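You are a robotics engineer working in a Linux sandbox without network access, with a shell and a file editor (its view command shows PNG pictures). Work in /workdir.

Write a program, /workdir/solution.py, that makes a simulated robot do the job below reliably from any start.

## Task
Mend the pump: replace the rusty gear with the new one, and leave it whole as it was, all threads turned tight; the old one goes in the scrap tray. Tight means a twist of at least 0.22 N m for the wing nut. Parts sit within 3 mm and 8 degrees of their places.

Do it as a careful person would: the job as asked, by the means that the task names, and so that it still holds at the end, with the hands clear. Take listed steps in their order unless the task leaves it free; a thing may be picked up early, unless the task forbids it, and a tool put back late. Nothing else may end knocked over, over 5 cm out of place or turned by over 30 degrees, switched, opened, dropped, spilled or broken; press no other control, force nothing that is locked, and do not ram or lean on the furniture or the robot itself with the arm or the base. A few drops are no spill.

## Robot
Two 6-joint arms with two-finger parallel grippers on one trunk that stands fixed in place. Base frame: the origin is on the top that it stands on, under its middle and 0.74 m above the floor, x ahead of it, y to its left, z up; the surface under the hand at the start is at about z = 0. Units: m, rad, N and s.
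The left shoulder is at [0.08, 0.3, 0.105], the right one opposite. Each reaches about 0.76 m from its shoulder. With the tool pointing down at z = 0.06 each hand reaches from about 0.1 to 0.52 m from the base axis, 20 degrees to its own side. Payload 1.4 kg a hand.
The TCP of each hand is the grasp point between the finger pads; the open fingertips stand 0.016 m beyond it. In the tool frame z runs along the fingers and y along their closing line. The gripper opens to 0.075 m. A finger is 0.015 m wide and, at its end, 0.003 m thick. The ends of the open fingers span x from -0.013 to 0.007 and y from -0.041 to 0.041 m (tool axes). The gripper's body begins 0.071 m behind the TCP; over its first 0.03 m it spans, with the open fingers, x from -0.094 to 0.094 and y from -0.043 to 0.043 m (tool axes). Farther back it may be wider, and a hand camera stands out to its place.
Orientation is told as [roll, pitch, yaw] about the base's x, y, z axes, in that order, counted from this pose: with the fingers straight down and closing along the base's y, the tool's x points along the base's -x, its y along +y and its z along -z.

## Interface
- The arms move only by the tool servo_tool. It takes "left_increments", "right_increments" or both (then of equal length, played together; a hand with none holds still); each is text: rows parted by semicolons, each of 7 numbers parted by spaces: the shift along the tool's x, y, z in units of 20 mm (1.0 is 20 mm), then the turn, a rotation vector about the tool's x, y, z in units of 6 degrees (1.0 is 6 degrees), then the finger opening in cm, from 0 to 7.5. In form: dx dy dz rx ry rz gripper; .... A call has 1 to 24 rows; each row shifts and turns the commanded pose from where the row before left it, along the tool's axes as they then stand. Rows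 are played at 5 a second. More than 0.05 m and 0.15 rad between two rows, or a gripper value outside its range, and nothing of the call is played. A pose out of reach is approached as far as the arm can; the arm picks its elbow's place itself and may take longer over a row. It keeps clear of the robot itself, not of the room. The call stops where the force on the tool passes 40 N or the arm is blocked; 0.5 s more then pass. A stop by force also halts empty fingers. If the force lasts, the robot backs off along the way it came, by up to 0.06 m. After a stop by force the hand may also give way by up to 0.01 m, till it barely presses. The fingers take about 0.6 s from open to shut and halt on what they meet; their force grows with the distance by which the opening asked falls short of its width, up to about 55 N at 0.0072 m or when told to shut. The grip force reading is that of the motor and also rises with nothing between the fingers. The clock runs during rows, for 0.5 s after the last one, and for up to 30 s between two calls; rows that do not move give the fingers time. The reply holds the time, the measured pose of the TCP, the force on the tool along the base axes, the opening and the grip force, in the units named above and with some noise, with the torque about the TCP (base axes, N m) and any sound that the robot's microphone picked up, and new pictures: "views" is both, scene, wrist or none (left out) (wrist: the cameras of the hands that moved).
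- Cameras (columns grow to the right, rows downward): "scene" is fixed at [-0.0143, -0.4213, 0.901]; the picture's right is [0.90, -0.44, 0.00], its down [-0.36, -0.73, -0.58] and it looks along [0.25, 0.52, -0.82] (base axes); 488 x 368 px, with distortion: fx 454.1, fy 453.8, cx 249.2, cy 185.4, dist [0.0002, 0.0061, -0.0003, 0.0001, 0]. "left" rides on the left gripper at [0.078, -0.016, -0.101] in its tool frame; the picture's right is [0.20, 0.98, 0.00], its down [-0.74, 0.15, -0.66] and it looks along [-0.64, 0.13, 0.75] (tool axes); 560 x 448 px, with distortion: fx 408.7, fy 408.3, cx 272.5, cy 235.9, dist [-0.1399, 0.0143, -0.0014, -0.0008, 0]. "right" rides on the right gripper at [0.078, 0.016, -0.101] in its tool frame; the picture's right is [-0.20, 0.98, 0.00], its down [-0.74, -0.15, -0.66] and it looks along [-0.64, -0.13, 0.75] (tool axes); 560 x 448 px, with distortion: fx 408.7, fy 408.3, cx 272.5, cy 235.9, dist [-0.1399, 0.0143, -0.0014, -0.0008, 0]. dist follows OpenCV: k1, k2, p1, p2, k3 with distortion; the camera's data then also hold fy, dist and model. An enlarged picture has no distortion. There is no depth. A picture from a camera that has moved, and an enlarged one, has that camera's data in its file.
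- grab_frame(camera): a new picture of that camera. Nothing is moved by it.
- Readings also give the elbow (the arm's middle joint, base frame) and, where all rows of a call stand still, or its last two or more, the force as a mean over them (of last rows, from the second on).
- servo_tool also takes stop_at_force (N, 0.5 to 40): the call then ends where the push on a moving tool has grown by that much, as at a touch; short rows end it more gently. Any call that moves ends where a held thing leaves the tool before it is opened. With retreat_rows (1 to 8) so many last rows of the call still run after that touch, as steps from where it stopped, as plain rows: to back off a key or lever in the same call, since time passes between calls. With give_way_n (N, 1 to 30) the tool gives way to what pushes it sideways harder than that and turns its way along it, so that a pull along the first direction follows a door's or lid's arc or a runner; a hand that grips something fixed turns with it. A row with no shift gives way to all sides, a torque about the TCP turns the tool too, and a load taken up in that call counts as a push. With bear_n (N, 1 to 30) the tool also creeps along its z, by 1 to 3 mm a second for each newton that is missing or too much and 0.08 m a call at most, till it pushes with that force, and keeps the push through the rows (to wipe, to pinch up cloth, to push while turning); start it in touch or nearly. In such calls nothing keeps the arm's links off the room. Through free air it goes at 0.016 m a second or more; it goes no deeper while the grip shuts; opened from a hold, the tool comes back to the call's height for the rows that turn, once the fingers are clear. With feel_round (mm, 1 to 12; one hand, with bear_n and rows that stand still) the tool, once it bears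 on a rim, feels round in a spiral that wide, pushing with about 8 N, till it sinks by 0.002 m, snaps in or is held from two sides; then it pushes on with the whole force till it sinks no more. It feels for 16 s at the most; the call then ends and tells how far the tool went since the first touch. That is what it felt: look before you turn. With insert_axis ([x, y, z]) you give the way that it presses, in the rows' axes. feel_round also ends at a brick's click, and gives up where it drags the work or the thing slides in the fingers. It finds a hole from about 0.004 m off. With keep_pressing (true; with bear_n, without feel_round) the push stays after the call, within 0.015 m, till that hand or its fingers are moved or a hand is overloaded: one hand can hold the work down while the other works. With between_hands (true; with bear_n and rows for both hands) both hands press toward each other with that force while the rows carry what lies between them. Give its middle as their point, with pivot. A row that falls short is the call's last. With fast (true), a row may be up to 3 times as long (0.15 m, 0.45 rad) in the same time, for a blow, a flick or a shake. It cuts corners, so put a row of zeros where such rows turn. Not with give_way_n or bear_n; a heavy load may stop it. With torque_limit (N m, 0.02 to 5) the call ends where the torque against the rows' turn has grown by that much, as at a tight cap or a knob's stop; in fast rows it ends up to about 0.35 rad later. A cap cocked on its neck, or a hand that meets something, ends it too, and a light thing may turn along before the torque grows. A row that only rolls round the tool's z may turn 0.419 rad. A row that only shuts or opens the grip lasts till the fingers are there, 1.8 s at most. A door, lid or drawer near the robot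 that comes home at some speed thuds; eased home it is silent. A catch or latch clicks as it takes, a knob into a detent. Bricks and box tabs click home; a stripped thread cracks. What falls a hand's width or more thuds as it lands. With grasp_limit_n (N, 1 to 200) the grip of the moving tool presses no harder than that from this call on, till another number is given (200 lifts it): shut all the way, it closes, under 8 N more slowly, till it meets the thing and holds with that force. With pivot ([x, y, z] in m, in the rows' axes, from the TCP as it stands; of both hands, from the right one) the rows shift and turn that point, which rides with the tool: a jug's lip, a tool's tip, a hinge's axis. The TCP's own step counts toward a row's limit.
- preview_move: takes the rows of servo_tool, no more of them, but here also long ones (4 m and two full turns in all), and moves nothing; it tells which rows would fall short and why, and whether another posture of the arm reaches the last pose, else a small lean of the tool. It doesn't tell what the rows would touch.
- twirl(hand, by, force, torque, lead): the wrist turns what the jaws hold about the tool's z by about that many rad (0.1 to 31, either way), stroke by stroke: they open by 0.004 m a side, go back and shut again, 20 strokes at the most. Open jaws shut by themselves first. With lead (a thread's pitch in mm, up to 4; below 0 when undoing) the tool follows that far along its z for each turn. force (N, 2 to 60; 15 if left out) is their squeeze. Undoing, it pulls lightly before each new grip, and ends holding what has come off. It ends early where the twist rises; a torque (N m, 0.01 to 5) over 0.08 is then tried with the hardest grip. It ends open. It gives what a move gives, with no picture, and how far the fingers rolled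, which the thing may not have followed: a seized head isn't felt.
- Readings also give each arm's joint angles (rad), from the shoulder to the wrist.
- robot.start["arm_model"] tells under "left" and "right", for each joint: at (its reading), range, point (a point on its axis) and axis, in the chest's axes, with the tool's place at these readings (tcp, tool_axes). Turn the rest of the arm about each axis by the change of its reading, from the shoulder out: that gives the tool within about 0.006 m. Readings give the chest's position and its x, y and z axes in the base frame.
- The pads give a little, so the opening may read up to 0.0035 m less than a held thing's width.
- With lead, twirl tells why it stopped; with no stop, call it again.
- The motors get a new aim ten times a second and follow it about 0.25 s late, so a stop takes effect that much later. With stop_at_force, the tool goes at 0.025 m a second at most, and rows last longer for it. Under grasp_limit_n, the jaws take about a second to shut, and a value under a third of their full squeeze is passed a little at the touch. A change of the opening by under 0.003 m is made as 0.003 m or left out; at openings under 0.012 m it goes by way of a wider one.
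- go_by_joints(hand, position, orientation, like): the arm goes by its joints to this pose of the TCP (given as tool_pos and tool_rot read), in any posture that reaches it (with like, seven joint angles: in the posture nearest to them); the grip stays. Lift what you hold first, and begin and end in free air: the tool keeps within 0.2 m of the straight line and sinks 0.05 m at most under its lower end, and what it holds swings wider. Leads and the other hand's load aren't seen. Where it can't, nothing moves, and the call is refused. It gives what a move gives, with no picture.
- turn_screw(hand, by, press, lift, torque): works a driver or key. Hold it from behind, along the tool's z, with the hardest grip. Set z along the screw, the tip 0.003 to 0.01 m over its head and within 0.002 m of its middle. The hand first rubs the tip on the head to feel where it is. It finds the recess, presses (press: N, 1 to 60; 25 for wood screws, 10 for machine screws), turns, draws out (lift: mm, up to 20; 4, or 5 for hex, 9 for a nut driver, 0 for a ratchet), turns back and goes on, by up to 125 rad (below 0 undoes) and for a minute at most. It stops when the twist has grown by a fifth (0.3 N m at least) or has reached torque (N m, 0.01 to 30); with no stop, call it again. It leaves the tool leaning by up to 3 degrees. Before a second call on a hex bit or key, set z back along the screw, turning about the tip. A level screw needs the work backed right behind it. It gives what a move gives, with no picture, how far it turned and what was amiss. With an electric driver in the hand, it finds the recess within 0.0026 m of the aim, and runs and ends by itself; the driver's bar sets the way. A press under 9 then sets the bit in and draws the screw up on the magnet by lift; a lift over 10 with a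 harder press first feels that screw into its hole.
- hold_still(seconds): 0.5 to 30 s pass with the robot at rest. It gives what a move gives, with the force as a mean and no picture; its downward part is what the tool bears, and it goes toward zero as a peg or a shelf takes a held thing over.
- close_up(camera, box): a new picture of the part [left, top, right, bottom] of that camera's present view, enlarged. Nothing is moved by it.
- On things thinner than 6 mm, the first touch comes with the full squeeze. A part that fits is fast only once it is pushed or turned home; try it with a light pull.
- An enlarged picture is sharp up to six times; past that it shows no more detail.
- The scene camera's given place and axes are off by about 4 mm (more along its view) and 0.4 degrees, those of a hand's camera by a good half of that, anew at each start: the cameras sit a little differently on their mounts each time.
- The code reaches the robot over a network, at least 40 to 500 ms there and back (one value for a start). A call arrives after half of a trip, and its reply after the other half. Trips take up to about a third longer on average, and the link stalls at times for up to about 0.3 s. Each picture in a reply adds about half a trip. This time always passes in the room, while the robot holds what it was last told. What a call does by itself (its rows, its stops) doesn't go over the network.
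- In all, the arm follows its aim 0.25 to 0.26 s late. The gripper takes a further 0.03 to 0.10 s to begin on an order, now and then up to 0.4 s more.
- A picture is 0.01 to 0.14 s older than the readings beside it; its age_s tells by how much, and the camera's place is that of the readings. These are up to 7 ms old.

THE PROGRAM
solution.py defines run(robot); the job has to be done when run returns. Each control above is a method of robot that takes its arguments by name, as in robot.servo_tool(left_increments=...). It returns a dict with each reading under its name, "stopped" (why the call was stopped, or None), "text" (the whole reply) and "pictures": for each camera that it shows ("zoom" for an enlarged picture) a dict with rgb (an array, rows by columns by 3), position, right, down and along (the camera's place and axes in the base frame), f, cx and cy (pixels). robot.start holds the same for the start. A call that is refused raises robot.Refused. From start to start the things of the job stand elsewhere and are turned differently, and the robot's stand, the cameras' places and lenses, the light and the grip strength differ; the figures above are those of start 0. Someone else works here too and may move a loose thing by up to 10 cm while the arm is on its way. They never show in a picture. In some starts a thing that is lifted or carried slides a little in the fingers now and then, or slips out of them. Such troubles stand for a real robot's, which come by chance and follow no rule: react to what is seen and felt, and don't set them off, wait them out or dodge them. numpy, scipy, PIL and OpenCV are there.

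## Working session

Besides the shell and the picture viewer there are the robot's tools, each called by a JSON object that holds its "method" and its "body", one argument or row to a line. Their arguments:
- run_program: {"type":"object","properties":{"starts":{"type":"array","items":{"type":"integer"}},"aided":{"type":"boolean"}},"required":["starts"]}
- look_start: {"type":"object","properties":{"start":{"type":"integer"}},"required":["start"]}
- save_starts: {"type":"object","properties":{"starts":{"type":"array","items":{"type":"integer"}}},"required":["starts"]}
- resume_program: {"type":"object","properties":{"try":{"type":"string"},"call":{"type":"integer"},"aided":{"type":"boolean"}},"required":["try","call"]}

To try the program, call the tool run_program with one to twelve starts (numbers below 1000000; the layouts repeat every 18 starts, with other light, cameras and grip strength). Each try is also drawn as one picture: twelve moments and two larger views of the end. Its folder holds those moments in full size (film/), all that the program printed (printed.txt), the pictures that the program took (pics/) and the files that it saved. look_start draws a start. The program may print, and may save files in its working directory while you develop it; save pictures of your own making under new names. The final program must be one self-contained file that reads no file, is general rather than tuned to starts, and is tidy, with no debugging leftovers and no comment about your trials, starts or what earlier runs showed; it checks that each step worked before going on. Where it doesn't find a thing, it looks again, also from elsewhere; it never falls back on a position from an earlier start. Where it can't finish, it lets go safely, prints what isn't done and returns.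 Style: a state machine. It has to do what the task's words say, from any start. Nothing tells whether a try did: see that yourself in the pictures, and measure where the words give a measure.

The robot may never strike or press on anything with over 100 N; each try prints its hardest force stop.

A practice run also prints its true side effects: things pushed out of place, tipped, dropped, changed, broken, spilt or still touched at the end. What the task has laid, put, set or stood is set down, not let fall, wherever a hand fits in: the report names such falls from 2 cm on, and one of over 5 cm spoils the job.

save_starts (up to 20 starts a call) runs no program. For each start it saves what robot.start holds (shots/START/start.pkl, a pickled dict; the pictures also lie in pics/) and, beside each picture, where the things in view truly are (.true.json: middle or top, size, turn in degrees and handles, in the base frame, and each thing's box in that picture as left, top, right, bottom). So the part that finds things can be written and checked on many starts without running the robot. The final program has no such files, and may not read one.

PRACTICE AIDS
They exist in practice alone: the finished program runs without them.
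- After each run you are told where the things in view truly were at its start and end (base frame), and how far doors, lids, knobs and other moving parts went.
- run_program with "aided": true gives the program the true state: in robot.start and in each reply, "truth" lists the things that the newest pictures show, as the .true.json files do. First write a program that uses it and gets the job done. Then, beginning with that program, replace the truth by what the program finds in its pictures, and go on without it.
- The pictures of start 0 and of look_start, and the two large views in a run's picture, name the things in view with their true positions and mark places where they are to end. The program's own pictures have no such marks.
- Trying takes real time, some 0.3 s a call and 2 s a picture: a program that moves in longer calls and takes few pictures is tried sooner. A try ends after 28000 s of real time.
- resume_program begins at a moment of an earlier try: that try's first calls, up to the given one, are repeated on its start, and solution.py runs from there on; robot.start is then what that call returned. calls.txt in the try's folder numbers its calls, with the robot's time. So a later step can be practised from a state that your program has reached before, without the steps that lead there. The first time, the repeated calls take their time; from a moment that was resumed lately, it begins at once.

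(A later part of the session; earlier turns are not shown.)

```bash
cd /workdir && ls && wc -l src/*.py dev/*.py && ls tries 2>/dev/null | tail; cat dev/lg.py dev/dbg.py dev/mk.sh
```

```text
__pycache__
dev
pics
runs
shots
solution.py
src
src_bak1
src_bak2
start0
tmp
   110 src/a_geom.py
   268 src/b_fit.py
   143 src/c_models.py
    79 src/d_arm.py
   233 src/e_hand.py
   169 src/f_things.py
   324 src/g_bench.py
   528 src/h_job.py
    42 dev/base0.py
   103 dev/dbg.py
    77 dev/dv.py
    19 dev/e1.py
    14 dev/e2.py
    12 dev/e3.py
    23 dev/e4.py
    21 dev/e5.py
    15 dev/e6.py
    31 dev/e7.py
    65 dev/e8.py
    25 dev/e9.py
    11 dev/ed.py
    37 dev/hand0.py
    40 dev/hand1.py
    32 dev/kin0.py
    14 dev/lg.py
    15 dev/mont.py
    30 dev/vis0.py
  2480 total
import sys,re,glob
# lg.py RUN [start-regex] [nlines] [v] : compact log; without v, plain moves are dropped
d=sorted(glob.glob('/workdir/runs/'+sys.argv[1]))[-1]
L=open(d+'/log.txt').read().split('\n')
pat=sys.argv[2] if len(sys.argv)>2 else '.'; n=int(sys.argv[3]) if len(sys.argv)>3 else 60; v=len(sys.argv)>4
i=next((i for i,l in enumerate(L) if re.search(pat,l)),len(L)); out=[]
for l in L[i:]:
    l=re.sub(r'(-?\d+)\.0\b',r'\1',l); l=re.sub(r"[{}':]|False|True ",'',l); l=re.sub(' +',' ',l).replace('TRUE-est','E').replace('-0 ','0 ').replace('-0]','0]').rstrip()
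    if l.startswith(' #'):
        if v: out.append(l)
        elif not re.search(r'w[\d.]+/\d+( fast( True)?| stop [\d.]+( @\d+ force)?| torq [\d.]+)*$',l): out.append(l)
    elif l.startswith(' ') and out: out[-1]+=' |'+l[1:]
    else: out.append(l)
print('\n'.join(x[:330] for x in out[:n]))


import pickle, builtins, time, traceback
np.set_printoptions(precision=4, suppress=True, linewidth=170)
LOG=[]; _f=open('log.txt','w'); JOB=[None]; NCALL=[0]
def log(*a): builtins.print(*a,file=_f,flush=True)
def save(): pickle.dump(LOG,open('log.pkl','wb'))
def mmd(v): return '['+' '.join('%.1f'%x for x in np.asarray(v)*([1e3]*3+[1/DEG]*3)[:len(v)])+']'
def show(T): return '%s y%.1f t%.1f'%(mmd(T[:3,3]),yaw_of(T)/DEG,np.arccos(abs(T[2,2]).clip(0,1))/DEG)
class Spy:
    def __init__(s,robot): s.r=robot; s.start=robot.start; s.Refused=robot.Refused; s.last=robot.start; s.truth=robot.start.get('truth') or []; s.first={t['name']:t for t in s.truth}
    def __getattr__(s,name):
        def call(**kw):
            NCALL[0]+=1; r=getattr(s.r,name)(**kw); s.last=r
            if 'truth' in r:
                s.truth=r['truth']
                for t in s.truth: s.first.setdefault(t['name'],t)
            return r
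        return call
NAMES={'washer':'thick washer','cover':'pump cover'}
def truth_of(part):
    j=JOB[0]; R=j.robot; c=R.first.get('pump cover')
    if c is None or part is None or j.bench.pump.pose is None: return ''
    P=flat(*c['centre'][:2],0,c['yaw']*DEG); D=j.bench.pump.pose@inv(P)
    ts=[t for t in R.truth if t['name']==NAMES.get(part.name,part.name) or (part.name=='rusty gear' and t['name'] in('old gear','rusty gear','worn gear'))]
    ref=part.pose if part.pose is not None else part.last_pose
    if not ts or ref is None: return ''
    m=apply(ref,part.middle); t=min(ts,key=lambda t:norm(apply(D,t['centre'])-m))
    dy=wrap(t['yaw']*DEG+yaw_of(D)-yaw_of(ref),part.period or 1e-9)/DEG
    return 'TRUE-est%s dy%.0f tilt%s/%.0f'%(mmd(apply(D,t['centre'])-m),dy,t['tilt'],tilt_of(ref)/DEG)
_play=Hand.play
def play(s,steps,look=False,**kw):
    o={k[:4]:v for k,v in kw.items() if k!='insert_axis'}; r=_play(s,steps,look,**kw); L=s.robot.last
    extra=[l for l in L['text'].split('\n') if not l.startswith(('t:','left_','right_','chest','left joints','right joints','stopped in','head pan'))]
    why=(r or '').replace('stopped in row ','@').replace('the force on the tool changed by as much as was asked','force').replace('(left hand): ','').replace('(right hand): ','').split('; the comm')[0]
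    log(' #%d %s t%.0f n%d'%(NCALL[0],s.side[0],L['t'],len(steps)),show(s.pose@frame(R=FINGERS_DOWN)),'lag'+mmd(gap(s.goal,s.pose)[:3]),'F%s Tz%.2f'%(mmd(s.force/1e3),s.torque[2]),'w%.1f/%.0f'%(s.width*1e3,s.opening*1e3),o or '',why[:120],*[e[:200] for e in extra])
    return r
Hand.play=play
_snap=Hand.snapshot
def snap(s):
    v=_snap(s); j=JOB[0]
    if not(LOG and LOG[-1].get('raw') is s.picture):
        if LOG: LOG[-1].pop('raw',None)
        p=dict(s.picture); p['rgb']=cv2.imencode('.png',p['rgb'])[1]
        LOG.append(dict(call=NCALL[0],side=s.side,raw=s.picture,picture=p,pose=s.pose,read=s.read,width=s.width,mount=s.mount,truth=s.robot.truth,state=j.state,
            things=[(t.pose,getattr(t,'place',None)) for t in (j.bench.pump,j.bench.tray,*j.bench.parts)],part=j.bench.parts.index(j.part) if j.part else None,fits=[]))
    return v
Hand.snapshot=snap
_refine=refine; LAST=[]
def refine(*a,**k):
    f=_refine(*a,**k); LAST.append(f); del LAST[:-6]; return f
def fs(f): return '%.2f/%d'%(f.score,f.edges)
_sight=Hand.sight
def sight(s,*a,**k):
    T=s.pose; ok=_sight(s,*a,**k); LOG[-1]['pose']=s.pose; log('    sight',ok,fs(LAST[-1]),mmd(gap(T,s.pose))); return ok
Hand.sight=sight
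_spot=Thing.spot; QUIET=[0]
def spot(s,view,pose,*a,**k):
    f=_spot(s,view,pose,*a,**k)
    if not QUIET[0]: log('    spot',s.name,fs(f),mmd(gap(pose,f.pose))); LOG and LOG[-1]['fits'].append((s.name,f.pose))
    return f
Thing.spot=spot
_sop=Bench.spot_on_pump
def sop(s,part,view):
    f=_sop(s,part,view); log('    onpump',part.name,fs(f),mmd(gap(s.seat(part),f.pose))); LOG[-1]['fits'].append((part.name,f.pose)); return f
Bench.spot_on_pump=sop
_seek=Thing.seek
def seek(s,*a,**k):
    QUIET[0]=1; t=time.process_time(); p=_seek(s,*a,**k); QUIET[0]=0; log('    seek',s.name,None if p is None else show(p),'%.1fs'%(time.process_time()-t)); return p
Thing.seek=seek
_rih=Job.regard_in_hand
def rih(s):
    g=s.move.grip; _rih(s); log('    inhand',fs(max(LAST[-5 if s.part.spins else -3:-2],key=lambda f:f.score)),fs(max(LAST[-2:],key=lambda f:f.score)),mmd(gap(inv(g),inv(s.move.grip))),truth_of(s.part)); LOG[-1]['fits'].append((s.part.name,s.part.pose))
Job.regard_in_hand=rih
class Dumper(pickle.Pickler):
    def reducer_override(s,o):
        n=type(o).__name__
        if isinstance(o,Spy): return (int,())
        if n in('Job','Hand','Chain','Bench','Thing','Part','Hold','Move','Prism','Relief','View','Fit'):
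            return (eval,('object.__new__(__import__("builtins").CLASSES["%s"])'%n,),{k:(None if k=='picture' else v) for k,v in o.__dict__.items()})
        return NotImplemented
import gzip
NDUMP=[0]
def dump(j):
    NDUMP[0]+=1
    if NDUMP[0]<7:
        with gzip.open('job%d.pkl.gz'%NCALL[0],'wb',1) as f: Dumper(f).dump(j)
def traced(name):
    f=getattr(Job,name)
    def g(s,*a):
        s.state=name; name=='weigh' and dump(s); log(name.upper(),s.part.name if s.part else '',s.move.place if s.move else '',truth_of(s.part),*a); return f(s,*a)
    setattr(Job,name,g)
for _n in 'survey choose search approach take unscrew lift carry set_down insert start_thread tighten release recover abandon finish report weigh'.split(): traced(_n)
def run(robot):
    j=Job.__new__(Job); JOB[0]=j; j.state='init'
    try:
        j.__init__(Spy(robot)); j.run()
    except Exception:
        log(traceback.format_exc()); builtins.print(traceback.format_exc()[-600:])
    finally:
        if LOG: LOG[-1].pop('raw',None)
        if hasattr(j,'bench'): LOG.append(dict(free=np.packbits(j.bench.free),first=j.robot.first))
        save(); log('cpu',time.process_time())
#!/bin/sh
cd /workdir; cat src/[a-y]_*.py dev/dbg.py "$@" > solution.py; python3 -m py_compile solution.py
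```

```bash
cd /workdir && cat src/a_geom.py src/b_fit.py
```

```text
"""Mend the pump: strip it, swap the rusty gear for the new one, build it up and tighten the wing nuts.

The arms' readings are several millimetres and degrees off, so every step is measured in the hand's
camera: solid models of the pump, the parts and the fingers are fitted to the edges in its pictures.
"""
import collections
import copy
import functools
import itertools

import cv2
import numpy as np
from scipy.sparse.csgraph import dijkstra
from scipy.spatial.distance import cdist
from scipy.spatial.transform import Rotation

MM = 0.001
DEG = np.pi / 180
UP = np.array([0.0, 0.0, 1.0])
FINGERS_DOWN = np.diag([-1.0, 1.0, -1.0])


# ---------------------------------------------------------------- geometry

def unit(v):
    v = np.asarray(v, float)
    return v / (np.linalg.norm(v, axis=-1, keepdims=True) + 1e-12)


def norm(v):
    return float(np.linalg.norm(v))


def wrap(angle, period=2 * np.pi):
    return (angle + period / 2) % period - period / 2


def turn(vector):
    """Rotation matrix of a rotation vector."""
    return cv2.Rodrigues(np.asarray(vector, float))[0]


def turn_vector(R):
    return Rotation.from_matrix(R).as_rotvec()


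def about_z(angle):
    return turn(UP * angle)


def swing(a, b):
    """The smallest rotation that takes direction a to direction b."""
    axis = np.cross(a, b)
    return turn(unit(axis) * np.arctan2(norm(axis), np.dot(a, b)))


def frame(position=(0, 0, 0), R=np.eye(3)):
    T = np.eye(4)
    T[:3, :3], T[:3, 3] = R, position
    return T


def flat(x, y, z=0.0, yaw=0.0):
    return frame((x, y, z), about_z(yaw))


def inv(T):
    return frame(-T[:3, :3].T @ T[:3, 3], T[:3, :3].T)


def apply(T, points):
    return np.asarray(points, float) @ T[:3, :3].T + T[:3, 3]


def shifted(T, shift):
    return frame(T[:3, 3] + shift, T[:3, :3])


def nudged(T, step, pivot):
    """T turned by step[3:] about the pivot and shifted by step[:3], all in the outer frame."""
    R = turn(step[3:])
    return frame(R @ (T[:3, 3] - pivot) + pivot + step[:3], R @ T[:3, :3])


def gap(A, B):
    """Shift and rotation vector that lead from pose A to pose B."""
    return np.r_[B[:3, 3] - A[:3, 3], turn_vector(B[:3, :3] @ A[:3, :3].T)]


def blend(A, B, share):
    return nudged(A, gap(A, B) * share, A[:3, 3])


def yaw_of(T):
    return float(np.arctan2(T[1, 0], T[0, 0]))


def tilt_of(T):
    return float(np.arccos(np.clip(T[2, 2], -1, 1)))


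def lies(T):
    return tilt_of(T) > 30 * DEG


def heading(tool):
    """Which way a hand faces: the turn of its closing line about the vertical."""
    return float(np.arctan2(-tool[0, 1], tool[1, 1]))


# ---------------------------------------------------------------- pictures and model fitting

class View:
    """One picture with its camera. pose is the camera's place as believed; hidden marks the robot's pixels."""

    def __init__(self, picture):
        self.rgb = np.ascontiguousarray(picture['rgb'])
        self.height, self.width = self.rgb.shape[:2]
        self.f = np.array([picture['f'], picture.get('fy', picture['f'])], float)
        self.centre = np.array([picture['cx'], picture['cy']], float) - 0.5
        self.dist = np.array(picture.get('dist', np.zeros(5)), float)
        u, _, v = np.linalg.svd(np.array([picture[k] for k in ('right', 'down', 'along')], float).T)
        self.pose = frame(picture['position'], u @ v)
        self.hidden = np.zeros((self.height, self.width), bool)
        self.smoothed = {}

    def pixels(self, points):
        """Pixels of points that are given in the camera's own frame."""
        depth = np.maximum(points[..., 2], 1e-3)
        x, y = np.clip(points[..., 0] / depth, -1.3, 1.3), np.clip(points[..., 1] / depth, -1.3, 1.3)
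        k1, k2, p1, p2, k3 = self.dist
        r = x * x + y * y
        bent = np.stack([x * k + 2 * p1 * x * y + p2 * (r + 2 * x * x),
                         y * k + p1 * (r + 2 * y * y) + 2 * p2 * x * y], -1)
        return bent * self.f + self.centre

    def project(self, points):
        return self.pixels(apply(inv(self.pose), points))

    def on_level(self, pixels, z):
        """Where the rays through these pixels meet the level plane at height z."""
        K = np.array([[self.f[0], 0, self.centre[0]], [0, self.f[1], self.centre[1]], [0, 0, 1]])
        xy = cv2.undistortPoints(np.asarray(pixels, float).reshape(-1, 1, 2), K, self.dist)[:, 0]
        rays = np.c_[xy, np.ones(len(xy))] @ self.pose[:3, :3].T
        return self.pose[:3, 3] + rays * ((z - self.pose[2, 3]) / np.minimum(rays[:, 2], -1e-3))[:, None]

    def shows(self, pixels, margin=2):
        u, v = np.moveaxis(np.round(pixels).astype(int), -1, 0)
        inside = (u >= margin) & (v >= margin) & (u < self.width - margin) & (v < self.height - margin)
        return inside & ~self.hidden[np.clip(v, 0, self.height - 1), np.clip(u, 0, self.width - 1)]

    def sample(self, pixels, blur):
        if blur not in self.smoothed:
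            self.smoothed[blur] = cv2.GaussianBlur(tone(self.rgb), (0, 0), blur)
        rows = np.asarray(pixels, np.float32).reshape(-1, pixels.shape[-2], 2)
        values = cv2.remap(self.smoothed[blur], rows, None, cv2.INTER_LINEAR, borderMode=cv2.BORDER_REPLICATE)
        return values.reshape(pixels.shape[:-1] + (3,))


def tone(rgb):
    """Brightness and two colour differences, on a log scale so that lighting and colour casts only add."""
    mix = np.array([[0.33, 0.9, 0.4], [0.34, -0.9, 0.4], [0.33, 0.0, -0.8]], np.float32)
    return np.log(np.asarray(rgb, np.float32) + 25) @ mix


class Prism:
    """A convex outline drawn out from z0 to z1 (or tapered to an upper one), with its end and side colours.

    weight: how much its edges count. stress: how much brightness and colour count in telling them.
    mirrors: its sides take on the colour of what is under it; the given one is that over the table.
    """

    def __init__(self, outline, z0, z1, top, side=None, upper=None, place=np.eye(4), weight=1.0, stress=(1, 1, 1),
                 mirrors=False, spacing=1.6 * MM):
        self.low, self.high = (apply(place, np.c_[corners, np.full(len(corners), z)])
                               for corners, z in ((outline, z0), (outline if upper is None else upper, z1)))
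        sides, axis = np.roll(self.low, -1, 0) - self.low, place[:3, 2]
        self.normals = np.vstack([unit(np.cross(sides, self.high - self.low)), axis, -axis])
        self.offsets = (self.normals * np.vstack([self.low, self.high[0], self.low[0]])).sum(1)
        self.middle = (self.low.mean(0) + self.high.mean(0)) / 2
        self.radius = np.linalg.norm(np.vstack([self.low, self.high]) - self.middle, axis=1).max()
        self.tones = tone([top, top if side is None else side])
        self.weight, self.stress, self.mirrors, self.spacing = weight, stress, mirrors, spacing
        ends = np.r_[0, np.cumsum(np.linalg.norm(sides, axis=1))]
        count = max(int(ends[-1] / spacing), 8)
        steps = np.interp((np.arange(count) + 0.5) * ends[-1] / count, ends, np.arange(len(ends)))
        self.rim_side, share = steps.astype(int), (steps % 1)[:, None]
        self.rims = [end[self.rim_side] * (1 - share) + np.roll(end, -1, 0)[self.rim_side] * share
                     for end in (self.high, self.low)]
        self.rim_ways = unit(sides)[self.rim_side]

    def moved(self, T):
        other = copy.copy(self)
        other.low, other.high, other.middle = apply(T, self.low), apply(T, self.high), apply(T, self.middle)
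        other.rims, other.rim_ways = [apply(T, rim) for rim in self.rims], self.rim_ways @ T[:3, :3].T
        other.normals = self.normals @ T[:3, :3].T
        other.offsets = self.offsets + other.normals @ T[:3, 3]
        return other

    def clearance(self, points):
        """About how far each point lies outside; below 0 within."""
        return (points @ self.normals.T - self.offsets).max(-1)

    def edges(self, eye):
        """Points and directions of the edges that can show from the eye."""
        facing = self.normals @ eye > self.offsets
        points, ways = [], []
        for rim, end_faces in zip(self.rims, facing[-2:]):
            keep = facing[self.rim_side] | end_faces
            points.append(rim[keep])
            ways.append(self.rim_ways[keep])
        for i in np.flatnonzero(facing[:-2] != np.roll(facing[:-2], 1)):
            way = self.high[i] - self.low[i]
            count = int(norm(way) / self.spacing)
            points.append(self.low[i] + np.outer((np.arange(count) + 0.5) / max(count, 1), way))
            ways.append(np.tile(unit(way), (count, 1)))
        return np.vstack(points), np.vstack(ways)

    def hit(self, eye, rays):
        """Distance along each unit ray to the prism (inf where it misses) and whether a side is hit."""
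        distance, on_side = np.full(len(rays), np.inf), np.zeros(len(rays), int)
        to_middle = self.middle - eye
        near = np.flatnonzero((rays @ to_middle) ** 2 > to_middle @ to_middle - self.radius ** 2)
        if len(near):
            slope = rays[near] @ self.normals.T
            t = (self.offsets - self.normals @ eye) / np.where(np.abs(slope) < 1e-12, 1e-12, slope)
            entries = np.where(slope < 0, t, -np.inf)
            enter, leave = entries.max(1), np.where(slope >= 0, t, np.inf).min(1)
            distance[near] = np.where((enter < leave) & (enter > 0), enter, np.inf)
            on_side[near] = entries.argmax(1) < len(self.normals) - 2
        return distance, on_side


def cast(view, bodies, rays):
    """For rays in the camera's frame: the distance and tone of what each meets, and which face of the last body."""
    distance, tones = np.full(len(rays), np.inf), np.tile(tone(TABLE), (len(rays), 1))
    for model, pose in bodies:
        camera, face, behind = inv(pose) @ view.pose, np.full(len(rays), -2), tones.copy()
        local = rays @ camera[:3, :3].T
        for number, prism in enumerate(model):
            t, on_side = prism.hit(camera[:3, 3], local)
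            nearer = np.flatnonzero(t < distance)
            distance[nearer], face[nearer], tones[nearer] = t[nearer], 2 * number + on_side[nearer], prism.tones[on_side[nearer]]
            if prism.mirrors:
                sides = nearer[on_side[nearer] > 0]
                tones[sides] += behind[sides] - tone(TABLE)
    return distance, tones, face


class Outline:
    """The visible edges of a model in a view, each with the change of tone that is expected across it."""

    def __init__(self, view, model, pose, others=(), most=700, clip=True):
        self.view = view
        to_camera = inv(view.pose) @ pose
        eye = inv(to_camera)[:3, 3]
        found = [prism.edges(eye) for prism in model]
        owner = np.concatenate([np.full(len(p), i) for i, (p, _) in enumerate(found)])
        points, ways = (np.vstack(x) for x in zip(*found))
        weight = np.array([prism.weight for prism in model])[owner]
        seen = apply(to_camera, points)
        keep = np.flatnonzero((weight > 0) & (seen[:, 2] > 0.02) & (view.shows(view.pixels(seen)) | (not clip)))
        if len(keep) > 2 * most:
            keep = keep[np.linspace(0, len(keep) - 1, 2 * most).astype(int)]
        owner, points, ways, weight, seen = owner[keep], points[keep], ways[keep], weight[keep], seen[keep]
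        rays = unit(seen)
        across = unit(np.cross(rays, ways @ to_camera[:3, :3].T)) * 1.2 / view.f[0]
        sides = unit(np.vstack([rays - across, rays + across]))
        distance, tones, face = (np.stack(np.split(x, 2)) for x in cast(view, [*others, (model, pose)], sides))
        depth = np.linalg.norm(seen, axis=1)
        own, in_front = face // 2 == owner, distance < depth - 1.5 * MM - 4 * depth / view.f[0]
        keep = (face[0] != face[1]) & own.any(0) & (own | ~in_front).all(0)
        stress = np.array([prism.stress for prism in model])[owner]
        change = (tones[1] - tones[0]) * stress
        strength = np.linalg.norm(change, axis=1)
        keep = np.flatnonzero(keep & (strength > 0.1))
        if len(keep) > most:
            keep = keep[np.linspace(0, len(keep) - 1, most).astype(int)]
        self.points, self.change, self.stress = points[keep], unit(change[keep]), stress[keep]; self.owner = owner[keep]
        self.weight = weight[keep] * np.clip(strength[keep] / 0.5, 0.4, 1)
        self.normals = unit(view.pixels(rays[keep] + across[keep]) - view.pixels(rays[keep]))

    def __len__(self):
        return len(self.points)

    def at(self, pose):
        return self.view.project(apply(pose, self.points))

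    def response(self, pixels, blur):
        """How well the picture shows the expected edge at pixels (edges x tries x 2): -1 to 1."""
        step = self.normals[:, None] * max(blur, 1.0) * 1.2
        seen = (self.view.sample(pixels + step, blur) - self.view.sample(pixels - step, blur)) * self.stress[:, None]
        like = (seen * self.change[:, None]).sum(-1)
        return like / (np.linalg.norm(seen, axis=-1) + 0.2) * self.view.shows(pixels), like

    def scores(self, poses, blur):
        """Mean edge response for each of these poses, all near the one that the outline was made for."""
        if not len(self):
            return np.zeros(len(poses))
        moves = inv(self.view.pose) @ np.asarray(poses)
        seen = np.einsum('kij,nj->nki', moves[:, :3, :3], self.points) + moves[:, :3, 3]
        return self.weight @ self.response(self.view.pixels(seen), blur)[0] / self.weight.sum()

    def matches(self, pose, reach):
        """For each edge the offset along its normal to the best edge in the picture, and a weight."""
        offsets = np.linspace(-reach, reach, 2 * min(int(2 * reach), 14) + 1)
        pixels = self.at(pose)[:, None] + offsets[None, :, None] * self.normals[:, None]
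        quality, like = self.response(pixels, 0.8 if reach < 8 else 1.6)
        merit = np.maximum(quality, 0) * np.sqrt(np.maximum(like, 0))
        best = (merit * np.exp(-0.5 * (offsets / reach) ** 2)).argmax(1)
        rows, inner = np.arange(len(best)), np.clip(best, 1, len(offsets) - 2)
        a, b, c = like[rows, inner - 1], like[rows, inner], like[rows, inner + 1]
        fine = np.clip((a - c) / np.minimum(2 * (a - 2 * b + c), -1e-6), -1, 1)
        weight = np.clip(quality[rows, best] * 2 - 0.2, 0, 1) * (best == inner) * self.weight
        return offsets[inner] + fine * (offsets[1] - offsets[0]), weight


class Fit:
    """A fitted pose with its mean edge response, its number of edge points and its covariance.

    holds: whether it bears out a thing that was expected there.
    """

    def __init__(self, pose, score, edges, information):
        self.pose, self.score, self.edges, self.doubt = pose, score, edges, np.linalg.inv(information)
        self.evidence = (score - 0.25) * edges
        self.holds = self.evidence > 0 and edges >= 30


def spread(shift, angle, axes=np.eye(3)):
    """A covariance of shift and turn from their standard errors (mm and degrees) along these axes."""
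    scaled = np.kron(np.eye(2), axes) * np.r_[np.ones(3) * shift * MM, np.ones(3) * angle * DEG]
    return scaled @ scaled.T


def refine(view, model, pose, doubt, pivot=(0, 0, 0), others=(), reaches=(10, 6, 4, 2.5), prior=None):
    """Pull a model onto the picture's edges. doubt: the prior's covariance of shift and turn (base axes)."""
    prior = pose if prior is None else prior
    stiffness = np.linalg.inv(doubt)
    information, outline = stiffness, None
    for reach in reaches:
        outline = Outline(view, model, pose, others)
        if len(outline) < 8:
            return Fit(pose, 0.0, len(outline), stiffness)
        offsets, trust = outline.matches(pose, reach)
        targets = outline.at(pose) + offsets[:, None] * outline.normals
        for _ in range(4):
            centre, here = apply(pose, pivot), outline.at(pose)
            miss = ((targets - here) * outline.normals).sum(1)
            slopes = np.stack([((outline.at(nudged(pose, step, centre)) - here) * outline.normals).sum(1)
                               for step in np.eye(6) * 1e-5], 1) / 1e-5
            weight = trust / (1 + (miss / (0.3 * reach)) ** 2) ** 2 / max(0.35 * reach, 2.0) ** 2
            information = slopes.T @ (slopes * weight[:, None]) + stiffness
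            back = np.r_[apply(prior, pivot) - centre, gap(pose, prior)[3:]]
            pose = nudged(pose, np.linalg.solve(information, slopes.T @ (weight * miss) + stiffness @ back), centre)
    return Fit(pose, float(outline.scores([pose], 0.8)[0]), len(outline), information)


def slide(view, model, pose, span, others=(), pivot=(0, 0, 0), axes=None):
    """The best place for a model within span of its pose, sought across the line of sight or along two axes."""
    centre = apply(pose, pivot)
    sight = centre - view.pose[:3, 3]
    if axes is None:
        first = unit(np.cross(view.pose[:3, 1], sight))
        axes = np.array([first, unit(np.cross(sight, first))])
    pixel = norm(sight) / view.f[0]
    step = max(span / 9, 1.5 * pixel)
    ticks = np.arange(-int(span / step), int(span / step) + 1) * step
    shifts = np.stack(np.meshgrid(ticks, ticks), -1).reshape(-1, 2) @ axes
    poses = np.tile(pose, (len(shifts), 1, 1))
    poses[:, :3, 3] += shifts
    blur = float(np.clip(np.round(0.7 * step / pixel), 1, 5))
    scores = Outline(view, model, pose, others, most=260, clip=False).scores(poses, blur)
    best = int(np.argmax(scores))
    return poses[best], float(scores[best])
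```

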